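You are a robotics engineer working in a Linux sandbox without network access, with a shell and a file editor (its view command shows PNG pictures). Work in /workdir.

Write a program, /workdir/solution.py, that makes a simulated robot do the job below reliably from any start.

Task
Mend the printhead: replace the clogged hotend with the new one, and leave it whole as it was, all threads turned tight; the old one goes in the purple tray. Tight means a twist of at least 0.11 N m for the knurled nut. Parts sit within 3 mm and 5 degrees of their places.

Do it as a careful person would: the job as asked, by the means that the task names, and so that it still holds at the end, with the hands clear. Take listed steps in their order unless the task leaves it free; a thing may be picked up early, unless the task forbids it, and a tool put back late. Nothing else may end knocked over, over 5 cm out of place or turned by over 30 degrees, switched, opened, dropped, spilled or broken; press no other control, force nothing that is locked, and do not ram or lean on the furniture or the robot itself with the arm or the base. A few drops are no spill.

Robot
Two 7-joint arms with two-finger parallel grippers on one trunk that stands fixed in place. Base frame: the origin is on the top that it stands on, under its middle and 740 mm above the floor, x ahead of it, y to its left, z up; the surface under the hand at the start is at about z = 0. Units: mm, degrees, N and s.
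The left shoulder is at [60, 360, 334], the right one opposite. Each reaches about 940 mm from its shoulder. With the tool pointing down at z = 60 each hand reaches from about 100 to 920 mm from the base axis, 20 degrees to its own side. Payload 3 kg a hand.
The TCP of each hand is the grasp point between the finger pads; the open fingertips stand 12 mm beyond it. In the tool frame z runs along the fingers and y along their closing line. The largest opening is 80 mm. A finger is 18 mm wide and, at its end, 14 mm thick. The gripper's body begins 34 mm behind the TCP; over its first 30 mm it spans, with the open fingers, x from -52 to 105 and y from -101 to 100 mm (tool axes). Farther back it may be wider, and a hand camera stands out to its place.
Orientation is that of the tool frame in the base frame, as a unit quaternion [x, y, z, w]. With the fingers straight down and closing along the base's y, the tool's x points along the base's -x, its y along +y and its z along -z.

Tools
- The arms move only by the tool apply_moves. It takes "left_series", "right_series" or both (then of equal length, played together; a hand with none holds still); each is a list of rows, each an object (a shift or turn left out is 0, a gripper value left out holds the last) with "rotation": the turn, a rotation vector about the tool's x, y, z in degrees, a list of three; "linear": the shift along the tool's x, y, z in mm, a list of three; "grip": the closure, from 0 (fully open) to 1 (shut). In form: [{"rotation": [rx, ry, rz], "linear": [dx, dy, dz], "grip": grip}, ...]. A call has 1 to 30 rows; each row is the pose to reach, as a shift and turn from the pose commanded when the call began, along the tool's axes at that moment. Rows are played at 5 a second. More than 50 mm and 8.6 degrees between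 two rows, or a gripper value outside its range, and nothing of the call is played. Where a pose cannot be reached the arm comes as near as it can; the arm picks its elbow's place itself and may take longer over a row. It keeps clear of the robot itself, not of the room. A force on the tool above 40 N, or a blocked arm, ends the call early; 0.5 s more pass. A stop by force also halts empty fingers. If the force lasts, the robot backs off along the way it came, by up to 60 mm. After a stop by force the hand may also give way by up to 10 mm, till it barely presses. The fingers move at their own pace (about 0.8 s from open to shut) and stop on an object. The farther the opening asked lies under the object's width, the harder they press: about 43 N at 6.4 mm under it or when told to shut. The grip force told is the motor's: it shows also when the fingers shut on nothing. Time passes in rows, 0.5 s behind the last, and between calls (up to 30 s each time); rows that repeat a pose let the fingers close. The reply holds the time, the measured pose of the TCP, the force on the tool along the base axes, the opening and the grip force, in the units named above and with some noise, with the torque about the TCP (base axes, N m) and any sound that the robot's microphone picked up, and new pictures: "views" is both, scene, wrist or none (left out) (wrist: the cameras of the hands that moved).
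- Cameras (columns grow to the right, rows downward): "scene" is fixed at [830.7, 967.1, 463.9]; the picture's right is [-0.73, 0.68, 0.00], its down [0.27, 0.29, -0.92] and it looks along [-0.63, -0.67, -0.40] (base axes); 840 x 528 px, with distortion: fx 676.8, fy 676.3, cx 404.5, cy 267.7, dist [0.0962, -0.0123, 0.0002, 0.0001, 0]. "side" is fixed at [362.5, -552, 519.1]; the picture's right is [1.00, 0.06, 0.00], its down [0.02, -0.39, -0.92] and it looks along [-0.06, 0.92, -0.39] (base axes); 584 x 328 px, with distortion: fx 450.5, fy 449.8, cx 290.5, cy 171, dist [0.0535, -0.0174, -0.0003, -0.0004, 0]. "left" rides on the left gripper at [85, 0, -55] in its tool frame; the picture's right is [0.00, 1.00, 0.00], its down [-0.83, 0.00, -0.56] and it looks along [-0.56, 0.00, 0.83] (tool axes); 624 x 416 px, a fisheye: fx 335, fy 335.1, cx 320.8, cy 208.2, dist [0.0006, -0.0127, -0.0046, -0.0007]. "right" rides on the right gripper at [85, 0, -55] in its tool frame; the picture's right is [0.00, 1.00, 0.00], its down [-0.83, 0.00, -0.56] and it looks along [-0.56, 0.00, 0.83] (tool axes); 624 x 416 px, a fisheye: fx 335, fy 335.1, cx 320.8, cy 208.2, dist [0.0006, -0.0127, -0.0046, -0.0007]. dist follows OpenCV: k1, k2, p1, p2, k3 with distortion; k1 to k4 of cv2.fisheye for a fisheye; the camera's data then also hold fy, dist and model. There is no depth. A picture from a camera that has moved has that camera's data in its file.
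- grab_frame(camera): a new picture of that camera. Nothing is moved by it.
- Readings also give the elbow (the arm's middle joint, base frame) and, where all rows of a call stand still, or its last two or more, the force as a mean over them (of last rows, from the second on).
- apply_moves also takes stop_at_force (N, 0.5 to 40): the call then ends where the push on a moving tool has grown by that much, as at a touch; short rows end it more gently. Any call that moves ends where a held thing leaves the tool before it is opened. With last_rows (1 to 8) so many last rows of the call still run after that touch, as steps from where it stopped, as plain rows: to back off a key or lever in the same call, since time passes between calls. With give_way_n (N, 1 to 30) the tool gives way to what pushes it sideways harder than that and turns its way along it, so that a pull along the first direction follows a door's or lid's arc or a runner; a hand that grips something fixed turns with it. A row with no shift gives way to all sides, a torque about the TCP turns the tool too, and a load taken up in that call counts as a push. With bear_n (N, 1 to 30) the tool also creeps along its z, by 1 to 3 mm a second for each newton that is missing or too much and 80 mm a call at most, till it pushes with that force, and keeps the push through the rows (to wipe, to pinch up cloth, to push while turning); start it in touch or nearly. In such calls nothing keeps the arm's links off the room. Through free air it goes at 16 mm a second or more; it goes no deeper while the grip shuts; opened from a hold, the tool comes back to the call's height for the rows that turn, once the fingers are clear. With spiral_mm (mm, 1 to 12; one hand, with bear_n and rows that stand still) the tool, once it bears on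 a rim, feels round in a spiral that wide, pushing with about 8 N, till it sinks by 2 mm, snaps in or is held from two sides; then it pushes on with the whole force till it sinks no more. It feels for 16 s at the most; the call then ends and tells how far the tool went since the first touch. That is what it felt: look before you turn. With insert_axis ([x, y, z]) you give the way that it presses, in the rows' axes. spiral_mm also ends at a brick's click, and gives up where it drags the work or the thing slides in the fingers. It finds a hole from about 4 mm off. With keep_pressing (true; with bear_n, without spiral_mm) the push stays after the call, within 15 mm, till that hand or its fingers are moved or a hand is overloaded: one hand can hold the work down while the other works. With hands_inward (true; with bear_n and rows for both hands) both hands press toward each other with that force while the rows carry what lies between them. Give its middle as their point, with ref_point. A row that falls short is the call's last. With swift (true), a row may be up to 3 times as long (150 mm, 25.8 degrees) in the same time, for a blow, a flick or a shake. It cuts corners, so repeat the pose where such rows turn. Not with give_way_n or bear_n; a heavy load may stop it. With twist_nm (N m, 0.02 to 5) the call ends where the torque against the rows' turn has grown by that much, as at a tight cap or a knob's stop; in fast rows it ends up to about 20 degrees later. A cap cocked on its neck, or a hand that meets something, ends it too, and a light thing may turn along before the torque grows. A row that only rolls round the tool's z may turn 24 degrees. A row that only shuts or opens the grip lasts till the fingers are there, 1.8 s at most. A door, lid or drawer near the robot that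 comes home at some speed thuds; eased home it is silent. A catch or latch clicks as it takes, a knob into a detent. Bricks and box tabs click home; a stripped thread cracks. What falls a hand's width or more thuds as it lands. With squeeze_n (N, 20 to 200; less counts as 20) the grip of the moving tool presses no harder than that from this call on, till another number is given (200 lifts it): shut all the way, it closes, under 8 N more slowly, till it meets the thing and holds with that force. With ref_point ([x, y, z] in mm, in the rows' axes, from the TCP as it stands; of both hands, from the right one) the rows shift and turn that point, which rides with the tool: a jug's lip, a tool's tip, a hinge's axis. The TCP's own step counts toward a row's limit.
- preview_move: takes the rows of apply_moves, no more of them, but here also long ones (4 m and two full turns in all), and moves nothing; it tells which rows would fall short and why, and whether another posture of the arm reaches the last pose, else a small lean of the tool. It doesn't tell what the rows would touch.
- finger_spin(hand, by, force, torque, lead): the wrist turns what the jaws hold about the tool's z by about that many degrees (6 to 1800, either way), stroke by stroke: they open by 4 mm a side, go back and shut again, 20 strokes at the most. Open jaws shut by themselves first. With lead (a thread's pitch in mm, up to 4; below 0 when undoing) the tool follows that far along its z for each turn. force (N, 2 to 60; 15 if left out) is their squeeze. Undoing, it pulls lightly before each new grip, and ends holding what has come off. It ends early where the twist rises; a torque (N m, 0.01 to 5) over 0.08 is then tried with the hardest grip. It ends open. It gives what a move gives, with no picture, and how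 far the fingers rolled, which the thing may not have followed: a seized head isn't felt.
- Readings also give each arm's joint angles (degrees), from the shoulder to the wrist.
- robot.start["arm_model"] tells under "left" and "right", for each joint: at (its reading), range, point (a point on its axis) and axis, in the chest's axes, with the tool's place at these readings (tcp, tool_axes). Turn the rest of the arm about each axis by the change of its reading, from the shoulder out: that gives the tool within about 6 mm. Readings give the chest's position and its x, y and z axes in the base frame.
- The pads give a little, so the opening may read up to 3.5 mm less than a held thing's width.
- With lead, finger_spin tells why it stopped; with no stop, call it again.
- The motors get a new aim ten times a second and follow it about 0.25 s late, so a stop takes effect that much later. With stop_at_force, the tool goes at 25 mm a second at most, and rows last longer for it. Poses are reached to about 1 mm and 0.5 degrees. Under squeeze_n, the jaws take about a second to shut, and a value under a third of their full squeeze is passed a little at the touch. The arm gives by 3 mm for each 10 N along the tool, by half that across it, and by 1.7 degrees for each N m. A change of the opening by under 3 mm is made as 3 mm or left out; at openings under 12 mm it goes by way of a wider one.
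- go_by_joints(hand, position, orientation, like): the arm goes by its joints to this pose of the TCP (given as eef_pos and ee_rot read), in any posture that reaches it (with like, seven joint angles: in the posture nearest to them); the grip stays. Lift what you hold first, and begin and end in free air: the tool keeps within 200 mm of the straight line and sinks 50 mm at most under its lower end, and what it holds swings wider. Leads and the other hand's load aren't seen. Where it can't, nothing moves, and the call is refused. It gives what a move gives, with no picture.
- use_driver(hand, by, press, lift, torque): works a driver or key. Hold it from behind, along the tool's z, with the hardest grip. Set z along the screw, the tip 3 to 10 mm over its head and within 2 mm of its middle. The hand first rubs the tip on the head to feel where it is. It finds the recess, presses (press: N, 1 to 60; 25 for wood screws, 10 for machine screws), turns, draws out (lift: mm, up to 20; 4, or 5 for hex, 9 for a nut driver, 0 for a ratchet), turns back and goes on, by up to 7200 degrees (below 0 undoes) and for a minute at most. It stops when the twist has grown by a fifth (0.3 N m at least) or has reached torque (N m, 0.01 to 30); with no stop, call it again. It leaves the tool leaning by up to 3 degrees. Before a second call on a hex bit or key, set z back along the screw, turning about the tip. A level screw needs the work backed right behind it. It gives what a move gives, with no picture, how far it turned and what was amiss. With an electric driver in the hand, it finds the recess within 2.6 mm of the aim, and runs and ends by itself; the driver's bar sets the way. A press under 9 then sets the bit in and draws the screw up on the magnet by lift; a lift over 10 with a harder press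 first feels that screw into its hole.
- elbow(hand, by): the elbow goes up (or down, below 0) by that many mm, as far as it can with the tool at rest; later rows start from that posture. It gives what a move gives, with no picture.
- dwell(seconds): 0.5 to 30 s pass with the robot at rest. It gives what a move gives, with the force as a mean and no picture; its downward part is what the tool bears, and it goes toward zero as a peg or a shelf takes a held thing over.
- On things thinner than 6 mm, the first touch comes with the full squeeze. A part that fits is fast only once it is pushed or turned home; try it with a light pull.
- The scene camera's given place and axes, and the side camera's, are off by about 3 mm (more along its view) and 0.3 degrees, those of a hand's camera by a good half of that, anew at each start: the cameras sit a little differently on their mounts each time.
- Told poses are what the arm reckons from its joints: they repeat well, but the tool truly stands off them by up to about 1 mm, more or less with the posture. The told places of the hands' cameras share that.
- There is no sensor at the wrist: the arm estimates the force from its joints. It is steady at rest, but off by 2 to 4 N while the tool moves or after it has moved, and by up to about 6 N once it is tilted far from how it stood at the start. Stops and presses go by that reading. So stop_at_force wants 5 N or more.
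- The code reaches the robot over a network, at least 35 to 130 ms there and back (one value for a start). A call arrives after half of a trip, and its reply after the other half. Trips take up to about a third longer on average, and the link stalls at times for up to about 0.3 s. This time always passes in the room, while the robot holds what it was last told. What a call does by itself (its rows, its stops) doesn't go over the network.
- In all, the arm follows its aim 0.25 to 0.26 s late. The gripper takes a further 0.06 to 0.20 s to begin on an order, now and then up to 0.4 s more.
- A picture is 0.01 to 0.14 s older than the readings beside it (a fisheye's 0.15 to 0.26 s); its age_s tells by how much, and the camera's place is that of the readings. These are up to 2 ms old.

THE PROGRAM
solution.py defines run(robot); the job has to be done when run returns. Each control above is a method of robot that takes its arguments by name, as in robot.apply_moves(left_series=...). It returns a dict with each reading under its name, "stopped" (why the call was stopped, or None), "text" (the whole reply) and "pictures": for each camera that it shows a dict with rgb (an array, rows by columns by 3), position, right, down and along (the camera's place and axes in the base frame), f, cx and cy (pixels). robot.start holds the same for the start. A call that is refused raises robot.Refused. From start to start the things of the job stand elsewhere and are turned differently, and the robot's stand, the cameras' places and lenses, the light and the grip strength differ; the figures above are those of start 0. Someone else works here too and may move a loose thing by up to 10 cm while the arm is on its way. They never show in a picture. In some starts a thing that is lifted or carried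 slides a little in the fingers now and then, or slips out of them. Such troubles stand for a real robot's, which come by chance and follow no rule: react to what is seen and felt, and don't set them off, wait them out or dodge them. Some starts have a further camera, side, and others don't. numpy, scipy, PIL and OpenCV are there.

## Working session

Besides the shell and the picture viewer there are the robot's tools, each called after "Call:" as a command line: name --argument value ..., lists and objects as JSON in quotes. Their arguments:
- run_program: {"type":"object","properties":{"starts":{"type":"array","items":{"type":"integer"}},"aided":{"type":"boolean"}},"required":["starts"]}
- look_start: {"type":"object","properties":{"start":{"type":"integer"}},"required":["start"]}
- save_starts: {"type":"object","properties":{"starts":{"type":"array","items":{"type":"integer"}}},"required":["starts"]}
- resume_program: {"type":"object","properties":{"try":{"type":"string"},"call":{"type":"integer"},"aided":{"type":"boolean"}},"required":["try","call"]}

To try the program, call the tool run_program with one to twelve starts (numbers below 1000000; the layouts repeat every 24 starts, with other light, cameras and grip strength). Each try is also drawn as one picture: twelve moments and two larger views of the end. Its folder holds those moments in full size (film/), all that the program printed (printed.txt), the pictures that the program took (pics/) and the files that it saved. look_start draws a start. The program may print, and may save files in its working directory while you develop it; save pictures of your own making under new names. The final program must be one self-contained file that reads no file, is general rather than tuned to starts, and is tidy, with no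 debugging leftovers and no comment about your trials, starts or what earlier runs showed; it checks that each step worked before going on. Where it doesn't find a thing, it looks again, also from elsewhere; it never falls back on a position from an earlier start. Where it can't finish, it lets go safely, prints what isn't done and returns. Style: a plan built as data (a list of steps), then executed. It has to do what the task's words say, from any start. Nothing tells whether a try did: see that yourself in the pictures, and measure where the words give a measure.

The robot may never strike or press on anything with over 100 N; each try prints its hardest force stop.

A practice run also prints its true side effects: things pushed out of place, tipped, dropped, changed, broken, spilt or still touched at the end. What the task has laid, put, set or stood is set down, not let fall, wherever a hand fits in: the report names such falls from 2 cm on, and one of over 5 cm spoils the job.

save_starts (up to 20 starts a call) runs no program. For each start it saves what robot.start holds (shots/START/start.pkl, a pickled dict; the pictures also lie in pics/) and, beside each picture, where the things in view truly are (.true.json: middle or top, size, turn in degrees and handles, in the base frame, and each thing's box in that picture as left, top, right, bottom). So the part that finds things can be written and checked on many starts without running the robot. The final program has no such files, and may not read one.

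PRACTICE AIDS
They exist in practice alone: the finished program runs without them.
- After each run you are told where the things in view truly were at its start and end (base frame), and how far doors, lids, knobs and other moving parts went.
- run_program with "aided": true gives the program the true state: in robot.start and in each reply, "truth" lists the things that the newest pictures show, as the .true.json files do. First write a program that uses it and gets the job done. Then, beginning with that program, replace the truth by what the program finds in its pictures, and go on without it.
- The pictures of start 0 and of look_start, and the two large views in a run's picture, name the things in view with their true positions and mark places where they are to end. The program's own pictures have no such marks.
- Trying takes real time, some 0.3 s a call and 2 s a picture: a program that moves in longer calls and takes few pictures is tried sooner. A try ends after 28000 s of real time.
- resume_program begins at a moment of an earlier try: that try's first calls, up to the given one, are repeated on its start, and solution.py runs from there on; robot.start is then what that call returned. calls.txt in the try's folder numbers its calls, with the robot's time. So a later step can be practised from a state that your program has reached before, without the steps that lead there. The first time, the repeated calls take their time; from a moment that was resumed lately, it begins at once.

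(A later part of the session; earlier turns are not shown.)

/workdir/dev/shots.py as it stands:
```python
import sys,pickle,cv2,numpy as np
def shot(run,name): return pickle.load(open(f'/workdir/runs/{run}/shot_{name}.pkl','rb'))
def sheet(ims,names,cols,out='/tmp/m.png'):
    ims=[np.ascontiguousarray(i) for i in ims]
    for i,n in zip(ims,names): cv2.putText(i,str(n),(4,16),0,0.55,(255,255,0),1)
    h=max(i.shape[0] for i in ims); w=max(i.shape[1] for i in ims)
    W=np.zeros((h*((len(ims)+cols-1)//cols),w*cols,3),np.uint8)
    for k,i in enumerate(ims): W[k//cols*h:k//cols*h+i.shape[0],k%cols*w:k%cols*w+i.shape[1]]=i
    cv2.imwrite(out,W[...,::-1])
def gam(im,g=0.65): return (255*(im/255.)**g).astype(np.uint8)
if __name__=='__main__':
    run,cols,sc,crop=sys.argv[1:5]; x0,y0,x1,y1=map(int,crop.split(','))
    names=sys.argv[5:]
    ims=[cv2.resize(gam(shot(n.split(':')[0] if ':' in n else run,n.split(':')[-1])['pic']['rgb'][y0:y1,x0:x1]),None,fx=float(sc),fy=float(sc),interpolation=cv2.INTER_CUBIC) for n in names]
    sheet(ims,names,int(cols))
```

View /tmp/m.png

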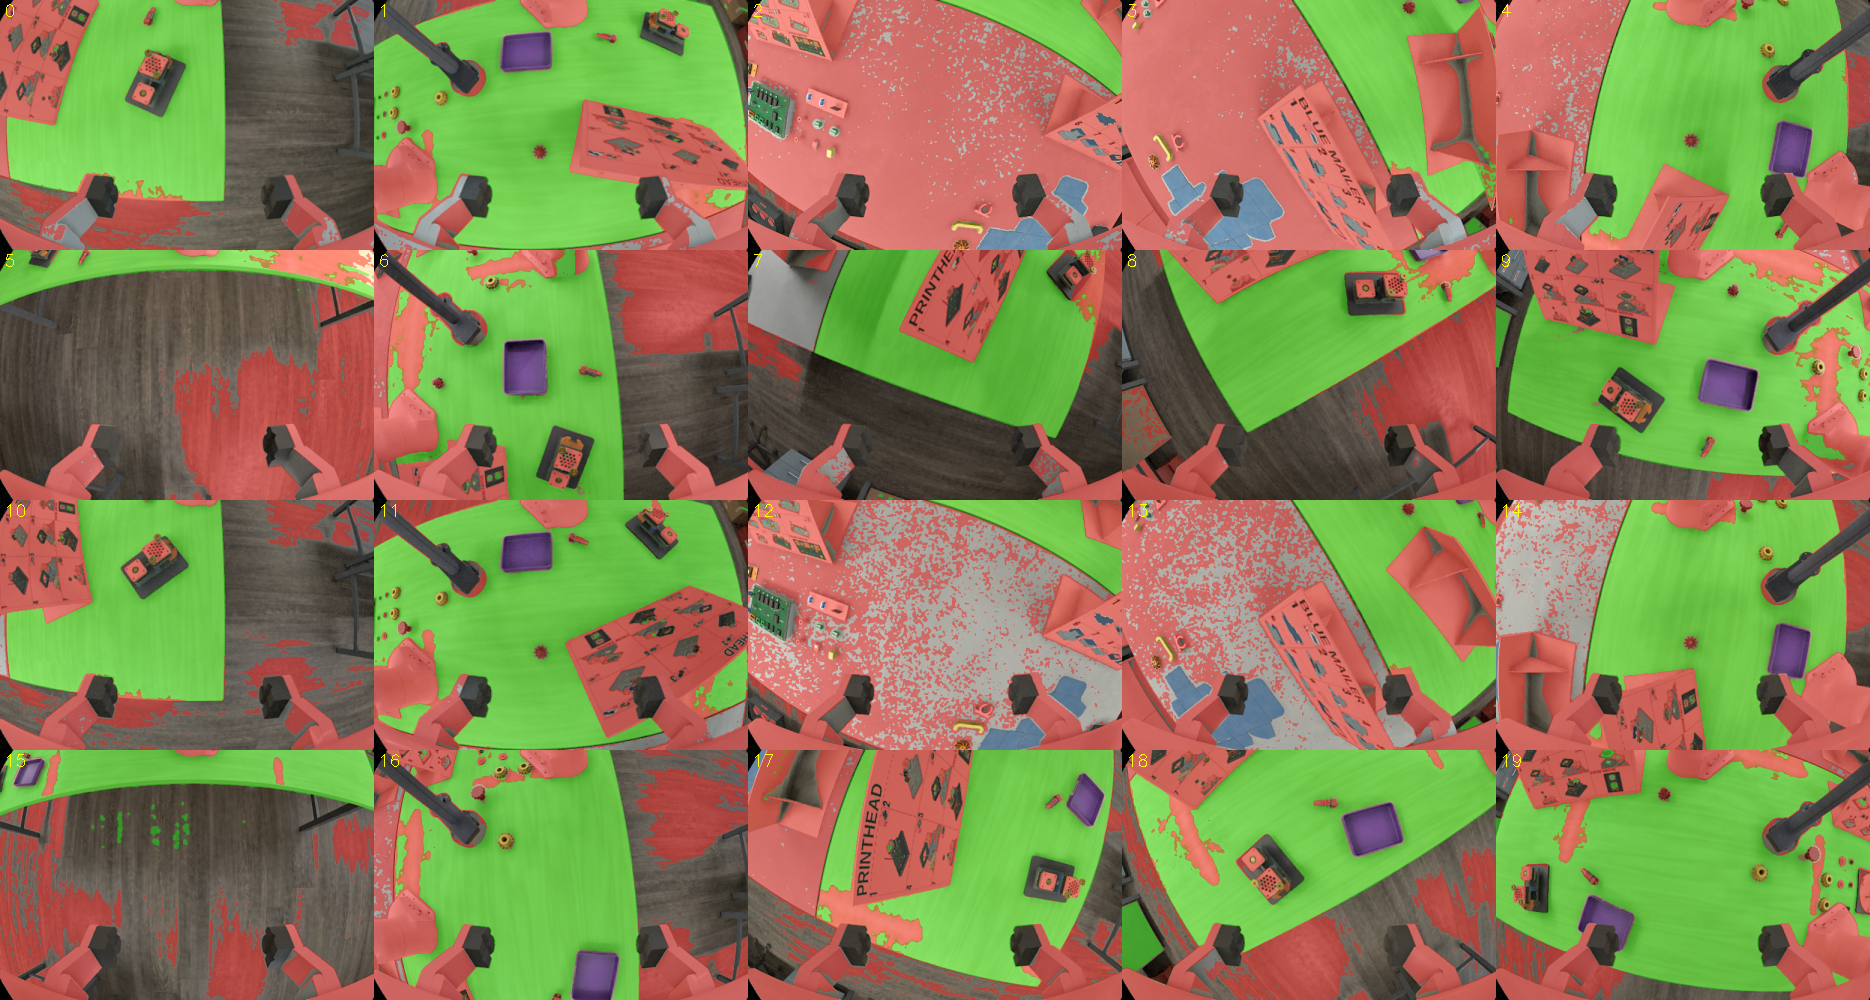

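```bash
cd /workdir; ls . src dev runs; wc -l src/* dev/*; cat src/a_geometry.py src/b_shapes.py src/c_things.py
```

```text
.:
__pycache__
dev
pics
runs
shots
solution.py
src
start0

dev:
b1.py
b2.py
b3.py
base.py
c1.py
c2.py
c3.py
c4.py
c5.py
cal.py
cam.py
e1.py
e2.py
e3.py
e4.py
e5.py
e6.py
e7.py
e8.py
fit0.py
k1.py
k2.py
kin.py
lay.py
lg.py
lib.py
m1.py
mont.py
r1.py
rect.py
s1.py
shots.py

runs:
003_start0
004_start4
005_start0
005_start1
005_start12
005_start16
005_start18
005_start2
005_start20
005_start3
005_start5
005_start6
005_start7
005_start8
006_start28
006_start4
006_start52
006_start76
007_start28
007_start4
007_start52
007_start76
008_start1
008_start25
008_start49
008_start73
009_start100
009_start101
009_start102
009_start103
009_start104
009_start105
009_start106
009_start107
009_start96
009_start97
009_start98
009_start99
010_start108
010_start109
010_start110
010_start111
010_start112
010_start113
010_start114
010_start115
010_start116
010_start117
010_start118
010_start119

src:
a_geometry.py
b_shapes.py
c_things.py
d_vision.py
   62 src/a_geometry.py
  103 src/b_shapes.py
   75 src/c_things.py
  225 src/d_vision.py
   39 dev/b1.py
   17 dev/b2.py
   15 dev/b3.py
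   64 dev/base.py
   28 dev/c1.py
   16 dev/c2.py
   39 dev/c3.py
   15 dev/c4.py
   11 dev/c5.py
   39 dev/cal.py
   30 dev/cam.py
   28 dev/e1.py
   19 dev/e2.py
   12 dev/e3.py
   61 dev/e4.py
   40 dev/e5.py
   40 dev/e6.py
   34 dev/e7.py
   42 dev/e8.py
   77 dev/fit0.py
   16 dev/k1.py
   40 dev/k2.py
   39 dev/kin.py
    8 dev/lay.py
   11 dev/lg.py
   18 dev/lib.py
   14 dev/m1.py
   15 dev/mont.py
   18 dev/r1.py
   16 dev/rect.py
   12 dev/s1.py
   15 dev/shots.py
 1353 total
"""Replace the clogged hotend of a printhead and put the head together again.

Units are mm, degrees and N. A pose is a 4 x 4 matrix in the base frame. Each thing has its own
frame, with the origin under its middle; on the head, +y points from the nozzle to the motor.
"""
import itertools
import re

import cv2
import numpy as np
from numpy.linalg import inv, norm
from scipy import ndimage
from scipy.spatial.transform import Rotation


class Trouble(Exception):
    """A step has not worked."""


# ------------------------------------------------------------------------------------ geometry

UP = np.array([0., 0., 1.])


def pose(x=0., y=0., z=0., rx=0., ry=0., rz=0.):
    """A shift and a rotation vector as a matrix."""
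    matrix = np.eye(4)
    matrix[:3, :3] = Rotation.from_rotvec([rx, ry, rz], degrees=True).as_matrix()
    matrix[:3, 3] = x, y, z
    return matrix


def motion(start, end):
    """The shift and the rotation vector from one pose to another, in the axes of the first."""
    step = inv(start) @ end
    return np.r_[step[:3, 3], Rotation.from_matrix(step[:3, :3]).as_rotvec(degrees=True)]


def carry(matrix, points):
    return np.asarray(points, float) @ matrix[:3, :3].T + matrix[:3, 3]


def unit(vectors):
    return vectors / (norm(vectors, axis=-1, keepdims=True) + 1e-12)


def dot(a, b):
    return (a * b).sum(-1)


def circle(degrees):
    return np.stack([np.cos(np.radians(degrees)), np.sin(np.radians(degrees))], -1)


def yaw_of(matrix):
    return np.degrees(np.arctan2(-matrix[0, 1], matrix[1, 1]))


def wrap(degrees, period=360.):
    return (degrees + period / 2) % period - period / 2


# -------------------------------------------------------------------------------------- shapes

class Solid:
    """A prism with rounded corners, so a box or a cylinder, that stands on the z axis of `frame`.

    `edges` names those of its edges that show well in a picture: t(op), b(ottom) and s(ides).
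    """

    def __init__(self, colour, half_x, half_y, corner, bottom, top, frame, edges):
        self.colour, self.frame, self.edges = colour, frame, edges
        self.core, self.corner = np.array([half_x, half_y]) - corner, corner
        self.bottom, self.top = bottom, top
        outward = circle(np.arange(2.5, 360, 5))
        self.rim = np.sign(outward) * self.core + corner * outward

    def placed(self, frame):
        return Solid(self.colour, *(self.core + self.corner), self.corner, self.bottom, self.top,
                     frame @ self.frame, self.edges)

    def distance(self, points):
        """Signed distance of points from the surface."""
        local = carry(inv(self.frame), points)
        side = np.abs(local[..., :2]) - self.core
        side = norm(np.maximum(side, 0), axis=-1) + np.minimum(side.max(-1), 0) - self.corner
        end = np.maximum(self.bottom - local[..., 2], local[..., 2] - self.top)
        return np.hypot(np.maximum(side, 0), np.maximum(end, 0)) + np.minimum(np.maximum(side, end), 0)

    def slabs(self):
        """Pairs of parallel planes, just under the surface: normal, low and high offset."""
        outward = circle(np.arange(0, 180, 22.5))
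        reach = np.abs(outward) @ self.core + .98 * self.corner - .2
        normals = np.r_[np.c_[outward, 0 * reach], [UP]] @ self.frame[:3, :3].T
        shift = normals @ self.frame[:3, 3]
        return np.c_[normals, np.r_[-reach, self.bottom + .2] + shift, np.r_[reach, self.top - .2] + shift]

    def end_edges(self):
        """Points on the two end faces' outlines, each with its direction."""
        loop = np.r_[self.rim, self.rim[:1]]
        run = np.r_[0, np.cumsum(norm(np.diff(loop, axis=0), axis=1))]
        count = 2 * int(np.clip(run[-1] / 5.5, 8, 32))
        at = (np.arange(count) + .25) / count * run[-1]
        points = np.c_[np.interp(at, run, loop[:, 0]), np.interp(at, run, loop[:, 1])]
        along = np.c_[unit(np.diff(loop, axis=0))[np.searchsorted(run, at) - 1], 0 * at]
        return [np.c_[carry(self.frame, np.c_[points, z + 0 * at]), along @ self.frame[:3, :3].T]
                for key, z in (('t', self.top), ('b', self.bottom)) if key in self.edges]

    def side_edges(self, eye):
        """Points on the two lines where the side wall ends as seen from `eye`."""
        eye = carry(inv(self.frame), eye)[:2]
        rays = self.rim - eye
        bearing = np.arctan2(rays @ [eye[1], -eye[0]], -rays @ eye)
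        count = int(np.clip((self.top - self.bottom) / 3, 1, 8))
        heights = self.bottom + (np.arange(count) + .5) / count * (self.top - self.bottom)
        points = [[*self.rim[k], z] for k in (bearing.argmin(), bearing.argmax()) for z in heights]
        return np.c_[carry(self.frame, points), np.tile(self.frame[:3, 2], (len(points), 1))]


def box(colour, half_x, y0, y1, bottom, top, x=0., corner=0., edges='tbs'):
    return Solid(colour, half_x, (y1 - y0) / 2, corner, bottom, top, pose(x, (y0 + y1) / 2), edges)


def post(colour, radius, bottom, top, x=0., y=0., edges='tbs'):
    return Solid(colour, radius, radius, radius, bottom, top, pose(x, y), edges)


def ring(radius, z, x=0., y=0., colour=None):
    """The rim of a hole or of a flat mark."""
    return post(colour, radius, z - .41, z, x, y, 't')


def barrel(colour, radius, y0, y1, edges='tbs'):
    """A cylinder on the axis of a hotend."""
    return Solid(colour, radius, radius, radius, y0, y1, pose(z=11, rx=-90), edges)


class Shape:
    """Solids that belong together, and further lines that are drawn on them."""

    def __init__(self, solids, lines=np.zeros((0, 6))):
        self.solids, self.lines = solids, lines
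        self.slabs = np.array([solid.slabs() for solid in solids if solid.top - solid.bottom > .5])
        self.fixed_edges = np.vstack([lines] + [edge for solid in solids for edge in solid.end_edges()])

    def joined(self, other, frame):
        lines = np.c_[carry(frame, other.lines[:, :3]), other.lines[:, 3:] @ frame[:3, :3].T]
        return Shape(self.solids + [solid.placed(frame) for solid in other.solids], np.r_[self.lines, lines])

    def distance(self, points):
        return np.min([solid.distance(points) for solid in self.solids if solid.top - solid.bottom > .5], 0)

    def hides(self, points, eye):
        normals = self.slabs[..., :3]
        start, slope = normals @ points.T, normals @ (eye - points).T + 1e-9
        low, high = (self.slabs[..., 3:4] - start) / slope, (self.slabs[..., 4:] - start) / slope
        enter, leave = np.minimum(low, high).max(1), np.maximum(low, high).min(1)
        return (np.maximum(enter, 0) < np.minimum(leave, 1)).any(0)

    def edges(self, eye):
        """The edge points that are seen from `eye`, each with its direction."""
        edges = np.vstack([self.fixed_edges] + [s.side_edges(eye) for s in self.solids if 's' in s.edges])
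        return edges[~self.hides(edges[:, :3], eye)]


# -------------------------------------------------------------------------------------- things

STUDS = ((-20, 20), (20, -20))
STUD_TOP = 101


def polyline(corners, count):
    corners = np.array(corners, float)
    return np.array([[*(a + share * (b - a)), *unit(b - a)]
                     for a, b in zip(corners, corners[1:]) for share in (np.arange(count) + .5) / count])


def carriage_shape():
    solids = [box('dark', 57.7, -53.7, 101.7, 0, 13, corner=8.5, edges='tb'),
              box('green', 30.5, -32, 92, 24, 31, edges=''),
              box('green', 26, -32, -14, 31, 45, edges=''), box('green', 26, 14, 26, 31, 45, edges=''),
              box('pale', 21, 45, 87, 31, 66, corner=5.3, edges='t'), ring(8.87, 66, y=66), ring(5.5, 66, y=66)]
    solids += [ring(2.57, 67, x, 66 + y) for x in (-15.46, 15.46) for y in (-15.46, 15.46)]
    return Shape(solids + [post(None, 2, 45, STUD_TOP, x, y, '') for x, y in STUDS])


def plate_shape(colour, half, height, rings=(), lines=np.zeros((0, 6))):
    holes = [ring(2.28, height, x, y) for x in (-20, 20) for y in (-20, 20)]
    return Shape([box(colour, half, -half, half, 0, height, corner=3.1), *holes, *rings], lines)


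def honeycomb():
    cells = [8.59 * np.array([a + b / 2, .866 * b]) for a in range(-2, 3) for b in range(-2, 3) if abs(a + b) < 3]
    return np.array([[*(cell + 3.25 * n), 7.9, -n[1], n[0], 0] for cell in cells for n in circle(np.arange(0, 360, 60))])


def bridge_shape(colour, front, gap, arch, horns=()):
    """A bar on two legs, with a hole through each leg."""
    solids = [box(colour, 26, front, 6, arch, 13.7, edges='ts'), ring(2.39, 13.7, -20), ring(2.39, 13.7, 20)]
    solids += [box(colour, (26 - gap) / 2, front, 6, 0, arch, x=side * (26 + gap) / 2, edges='bs') for side in (-1, 1)]
    lines = [polyline([(-gap, y, arch), (gap, y, arch)], 6) for y in (front, 6)]
    lines += [polyline([(side * x, y, 10.8) for x, y in horns], 2) for side in (-1, 1) if horns]
    return Shape(solids, np.vstack(lines))


def hotend_shape(colour):
    return Shape([box(colour, 9.4, -27.4, -16.2, 0, 22, corner=.8), barrel('steel', 10.7, -12.4, 12.6),
                  barrel('steel', 7, 12.6, 16.8, 'ts'), barrel('steel', 6, 16.8, 23.9, 's'),
                  barrel('steel', 8, 23.9, 27.8)])


class Thing:
    """A thing of the job, and where it is known to be."""

    def __init__(self, name, shape, period=360, width=0., grip=(0., 13.5), seat=None):
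        self.name, self.shape, self.period, self.width, self.seat = name, shape, period, width, seat
        self.grip = grip
        self.place = None


def make_things():
    nut = Shape([post('brass', 8.65, 3, 11.85), post(None, 5, 0, 3, edges=''), ring(2.15, 11.85)])
    things = [
        Thing('carriage', carriage_shape()),
        Thing('tray', Shape([box('purple', 70, -55, 55, 0, 28, corner=12)]), 180),
        Thing('new hotend', hotend_shape('red'), 360, 22, (0, 21), pose(0, .7, 34)),
        Thing('old hotend', hotend_shape('black'), 360, 22, (0, 21), pose(0, .7, 34)),
        Thing('clamp', bridge_shape('blue', -6, 9, 8.25), 180, 52, (0, 17.5), pose(0, 20, 45)),
        Thing('duct', bridge_shape('orange', -16, 11.7, 11.6, ((25.5, -16), (15.7, -23.8), (7.3, -23.8), (11.7, -16))),
              360, 52, (-3, 17.5), pose(0, -20, 45)),
        Thing('shroud', plate_shape('green', 26.45, 9.5, [ring(19, 9.5, colour='wood')]), 90, 53, seat=pose(z=59)),
        Thing('fan', plate_shape('black', 24.85, 14.65, [ring(23.5, 14.65), ring(9.1, 14.6, colour='brass')]), 90, 50,
              seat=pose(z=69)),
        Thing('grille', plate_shape('pale', 25, 7.9, lines=honeycomb()), 180, 50, seat=pose(z=84)),
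        Thing('rear nut', nut, 1, 18, seat=pose(*STUDS[0], 92)),
        Thing('front nut', nut, 1, 18, seat=pose(*STUDS[1], 92)),
    ]
    return {thing.name: thing for thing in things}
```

```bash
cd /workdir; cat src/d_vision.py; cat dev/lib.py
```

```text
# -------------------------------------------------------------------------------------- vision

CAMERA = pose(85, 0, -55, rz=90) @ pose(rx=-34.2)

# Log red over green, log green over blue and log brightness, each less that of the wooden top:
# the usual value and its spread.
COLOURS = {
    'wood': ((0, -.01, -.1), (.045, .08, .5)),
    'pale': ((-.12, -.18, -.1), (.05, .06, .5)),
    'steel': ((-.15, -.29, -.5), (.06, .08, .45)),
    'dark': ((-.18, -.32, -1.2), (.07, .09, .45)),
    'black': ((-.14, -.28, -1.85), (.09, .12, .55)),
    'green': ((-.26, -.14, -.85), (.08, .1, .5)),
    'brass': ((.09, .6, -.5), (.1, .22, .65)),
    'blue': ((-.57, -.87, -.6), (.17, .22, .6)),
    'orange': ((.5, .5, -.5), (.16, .24, .6)),
    'red': ((.76, -.05, -.75), (.2, .17, .6)),
    'purple': ((.28, -1.1, -.6), (.19, .3, .6)),
}


def gripper(opening):
    """Fingers and palm in the tool frame."""
    solids = [box(None, 24, -103, 103, -100, -33)]
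    for side in (-1, 1):
        for half_x, inner, outer, back, front in ((11, 1.5, 17, -9, 14), (13, 2, 32, -40, -8)):
            solids.append(box(None, half_x, *sorted(side * (opening / 2 + np.array([inner, outer]))), back, front))
    return Shape(solids)


class View:
    """One picture of a hand camera, with the pose of the tool that took it."""

    def __init__(self, picture, tcp, opening, mount):
        self.picture, self.mount = picture, mount
        self.tool = pose(*tcp)
        self.tool[:3, :3] = np.array([picture['right'], picture['down'], picture['along']]).T @ CAMERA[:3, :3].T
        self.image = cv2.GaussianBlur(picture['rgb'].astype(np.float32), (0, 0), .6)
        self.blinds = [(gripper(opening), self.tool)]
        logs = np.log(cv2.GaussianBlur(self.image, (0, 0), .8) + 8)
        self.tones = np.dstack([logs[..., 0] - logs[..., 1], logs[..., 1] - logs[..., 2], logs.mean(2)])
        some = self.tones[::3, ::3].reshape(-1, 3)
        wood = some[((some > (.07, .2, 4.5)) & (some < (.27, .46, 6))).all(1)]
        self.tones -= np.median(wood, axis=0) if len(wood) > .02 * len(some) else (.15, .32, 4.9)

    @property
    def eye(self):
        return (self.tool @ self.mount)[:3, 3]

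    def project(self, points, correction=np.eye(4)):
        local = carry(inv(self.tool @ self.mount @ correction), points)
        radius = np.hypot(local[..., 0], local[..., 1]) + 1e-9
        angle = np.minimum(np.arctan2(radius, local[..., 2]), 1.3)
        bent = angle * np.polyval([*self.picture['dist'][::-1], 1], angle * angle) / radius
        p = self.picture
        return local[..., :2] * bent[..., None] * [p['f'], p['fy']] + [p['cx'], p['cy']]

    def shows(self, points):
        pixels = self.project(points)
        seen = ((pixels > 5) & (pixels < np.array(self.image.shape[1::-1]) - 6)).all(-1)
        for shape, place in self.blinds:
            seen &= ~shape.hides(carry(inv(place), points), carry(inv(place), self.eye))
        return seen

    def likeness(self, colour):
        usual, spread = np.array(COLOURS[colour], np.float32)
        return np.exp(-.35 * (((self.tones - usual) / spread) ** 2).sum(2))

    def spread_out(self, image, grid):
        """The image's values where a grid of points shows in it, and how well each point is seen."""
        rows, columns = image.shape
        clear = np.ones((rows, columns), np.float32)
        clear[int(.69 * rows):] = 0
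        pixels = self.project(grid).astype(np.float32)
        values, seen = (cv2.remap(layer, pixels[..., 0], pixels[..., 1], cv2.INTER_LINEAR) for layer in (image, clear))
        rays = self.eye - grid
        return values, seen * np.maximum(rays[..., 2], 0) ** 2 / dot(rays, rays) ** 2

    def contrast(self, pixels, normals, offsets):
        """How fast the colour changes along each normal, at offsets half a pixel apart."""
        steps = np.r_[offsets[0] - .5, offsets, offsets[-1] + .5]
        profile = 0
        for aside in (-.7, 0, .7):
            at = (pixels + aside * normals[:, ::-1] * [1, -1])[:, None] + steps[:, None] * normals[:, None]
            at = at.astype(np.float32)
            profile = profile + cv2.remap(self.image, at[..., 0], at[..., 1], cv2.INTER_CUBIC) / 3
        return norm(profile[:, 2:] - profile[:, :-2], axis=2)


def sight(view, shape, place, free):
    """Where the shape's edges should show, their normals, and how they move with each unknown."""
    edges = shape.edges(carry(inv(place), view.eye))
    edges = edges[view.shows(carry(place, edges[:, :3]))]
    points = carry(place, edges[:, :3])
    pixels = view.project(points)
    normals = unit(view.project(carry(place, edges[:, :3] + .2 * edges[:, 3:])) - pixels)[:, ::-1] * [1, -1]
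    slopes = []
    for k in free:
        nudge = pose(*np.eye(6)[k % 6] * .01)
        moved = view.project(carry(place @ nudge, edges[:, :3])) if k < 6 else view.project(points, nudge)
        slopes.append(dot(moved - pixels, normals) / .01)
    return pixels, normals, np.array(slopes).T


def snap(views, shape, guess, spans):
    """The pose within `spans` of the guess at which most edges meet a contrast, and its score."""
    free = np.flatnonzero(spans)
    total, count, trials = 0, 0, None
    for view in views:
        pixels, normals, slopes = sight(view, shape, guess, free)
        if len(pixels) < 10:
            continue
        if trials is None:
            travel = np.percentile(np.abs(slopes), 80, axis=0) * np.array(spans)[free]
            trials = np.array(list(itertools.product(*(
                np.linspace(-span, span, 2 * int(np.clip(far / 1.3, 1, 11)) + 1)
                for span, far in zip(np.array(spans)[free], travel)))), np.float32)
        reach = int(np.abs(slopes).max(0) @ np.array(spans)[free]) + 6
        contrast = np.sqrt(view.contrast(pixels, normals, np.arange(-reach, reach + .1, .5)))
        ridge = ndimage.gaussian_filter1d(contrast, 1) - ndimage.gaussian_filter1d(contrast, 7)
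        index = np.rint(2 * (trials @ slopes.T.astype(np.float32) + reach)).astype(int)
        total = total + np.minimum(ridge, 1.5)[np.arange(len(pixels)), index].sum(1)
        count += len(pixels)
    if not count:
        return guess, 0.
    step = np.zeros(6)
    step[free] = trials[total.argmax()]
    return guess @ pose(*step), total.max() / count


def fit(views, shape, guess, slack):
    """Lay the shape's edges on those in the pictures; returns the pose and the share that agrees.

    `slack` is how far each of the pose's six numbers may be off the guess; with six more numbers,
    the camera's place on its mount is found as well.
    """
    slack = np.array(slack, float)
    free = np.flatnonzero(slack)
    place, moved, share = guess, np.zeros(len(free)), 0.
    for reach in (3.5, 2.5, 2, 1.5, 1.5):
        offsets = np.arange(-reach - .5, reach + .6, .5)
        slopes, misses, strengths = [], [], []
        for view in views:
            pixels, normals, slope = sight(view, shape, place, free)
            if len(pixels) < 10:
                continue
            contrast = view.contrast(pixels, normals, offsets)
            before, middle, after = contrast[:, :-2], contrast[:, 1:-1], contrast[:, 2:]
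            peaks = (middle >= before) * (middle > after) * middle
            best = np.arange(len(pixels)), (peaks * np.exp(-.8 * (offsets[1:-1] / reach) ** 2)).argmax(1)
            bend = np.minimum((before - 2 * middle + after)[best], -1e-6)
            slopes.append(slope)
            misses.append(offsets[1:-1][best[1]] + np.clip(.25 * (before - after)[best] / bend, -.25, .25))
            strengths.append(np.clip((peaks[best] - 3) / 10, 0, 1))
        if not slopes:
            return guess, 0.
        slope, miss, strength = np.vstack(slopes), np.hstack(misses), np.hstack(strengths)
        change, prior = np.zeros(len(free)), slack[free] ** -2
        for _ in range(8):
            weight = 4 * strength / (1 + (4 * (miss - slope @ change) / reach) ** 2) ** 2
            change = np.linalg.solve(np.diag(prior) + slope.T @ (slope * weight[:, None]),
                                     slope.T @ (weight * miss) - prior * moved)
        moved += change
        step = np.zeros(12)
        step[free] = change
        place = place @ pose(*step[:6])
        for view in views:
            view.mount = view.mount @ pose(*step[6:])
        share = ((np.abs(miss - slope @ change) < .7) & (strength > .15)).mean()
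    return place, share


def ground(low, high, step, z=0.):
    """A level grid of points."""
    x, y = np.meshgrid(np.arange(low[0], high[0], step), np.arange(low[1], high[1], step), indexing='ij')
    return np.dstack([x, y, np.full(x.shape, z)])


def colour_marks(shape):
    """Points on top of a shape and round it, grouped by their colour and height."""
    corners = np.vstack([carry(s.frame, np.c_[s.rim, np.full(len(s.rim), z)])
                         for s in shape.solids for z in (s.bottom, s.top)])
    low, high = corners.min(0), corners.max(0)
    step = np.sqrt(np.prod((high - low)[:2])) / 9
    points = ground(low + step / 2, high, step).reshape(-1, 3)
    owners = [None] * len(points)
    for solid in shape.solids:
        middle = carry(solid.frame, [0, 0, (solid.top + solid.bottom) / 2])
        top = middle[2] + (solid.top - solid.bottom) / 2 * abs(solid.frame[2, 2])
        for k in np.flatnonzero(solid.distance(points + middle * UP) < 0):
            if solid.colour and (owners[k] is None or top >= owners[k][1] - .5):
                owners[k] = solid.colour, round(top)
    marks = {owner: points[[o == owner for o in owners], :2] for owner in set(owners) if owner}
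    outward = circle(np.arange(0, 360, 15))
    marks['wood', 4] = (low + high)[:2] / 2 + np.clip(1.4 * outward, -1, 1) * ((high - low)[:2] / 2 + 9)
    return marks


def search(views, shape, low, high, step, period=360):
    """The likeliest places of a shape on the table, by its colours: (score, pose), best first."""
    marks = colour_marks(shape)
    rim = int(max(norm(points, axis=1).max() for points in marks.values()) / step) + 2
    maps = {}
    for colour in {colour for colour, _ in marks}:
        layers = [view.likeness(colour) for view in views]
        for height in (height for other, height in marks if other == colour):
            grid = ground(np.array(low) - rim * step, np.array(high) + rim * step, step, height)
            values, weights = np.array([v.spread_out(layer, grid) for v, layer in zip(views, layers)]).swapaxes(0, 1)
            maps[colour, height] = ((values * weights).sum(0) / (weights.sum(0) + 1e-9)).astype(np.float32)
    rows, columns = grid.shape[0] - 2 * rim, grid.shape[1] - 2 * rim
    yaws, scores = np.arange(0, period, 10), []
    for yaw in yaws:
        logs = []
        for key, points in marks.items():
            cells = rim + np.rint(points @ pose(rz=yaw)[:2, :2].T / step).astype(int)
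            logs.append(np.log(sum(maps[key][i:i + rows, j:j + columns] for i, j in cells) / len(cells) + .03))
        scores.append(np.exp(np.average(logs, axis=0, weights=[len(points) ** .5 for points in marks.values()])))
    scores, turns, found = np.max(scores, 0), np.argmax(scores, 0), []
    for _ in range(3):
        i, j = np.unravel_index(scores.argmax(), scores.shape)
        found.append((scores[i, j], pose(*grid[i + rim, j + rim, :2], rz=yaws[turns[i, j]])))
        scores[max(i - rim, 0):i + rim, max(j - rim, 0):j + rim] = 0
    return found


import sys,glob,pickle,os,time; sys.path.insert(0,'/workdir/dev')
from shots import shot,sheet,gam
for _f in sorted(glob.glob('/workdir/src/[a-z]_*.py')): exec(compile(open(_f).read(),_f,'exec'))
np.set_printoptions(precision=2,suppress=True,linewidth=200)
OFF = {'head carriage': 24, 'neck clamp': 0, 'cooling duct': -9, 'clogged hotend': -3.5, 'new hotend': -3.5}
def tpose(s,name,k=0):
    c=[t for t in s['truth'] if t['name']==name][k]
    ctr=c.get('centre') or c['top']; z=c['foot_top_z'][0] if 'foot_top_z' in c else 0
    return pose(ctr[0],ctr[1],z,rz=c['yaw'])@pose(0,-OFF.get(name,0),0)
def view(s,mount=None): return View(s['pic'],s['p'],s['w'],CAMERA if mount is None else mount)
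def draw(v,shape,place,sc=3,pad=25,size=None):
    px,n,_=sight(v,shape,place,[0]); off=np.arange(-2,2.1,.5); c=v.contrast(px,n,off); k=c.argmax(1)
    x0,y0=np.maximum(px.min(0)-pad,0).astype(int); x1,y1=np.minimum(px.max(0)+pad,[624,416]).astype(int)
    if size: sc=min(size/(x1-x0),size/(y1-y0))
    im=cv2.resize(gam(v.picture['rgb'][y0:y1,x0:x1]),None,fx=sc,fy=sc,interpolation=cv2.INTER_CUBIC)
    for (u,w),kk,cc in zip(px,k,c.max(1)):
        cv2.circle(im,(int(((u-x0+.5)*sc-.5)*8),int(((w-y0+.5)*sc-.5)*8)),11,(0,0,255) if cc<4.5 else (0,255,0) if abs(off[kk])<.6 else (255,0,0),-1,cv2.LINE_AA,3)
    return im
```

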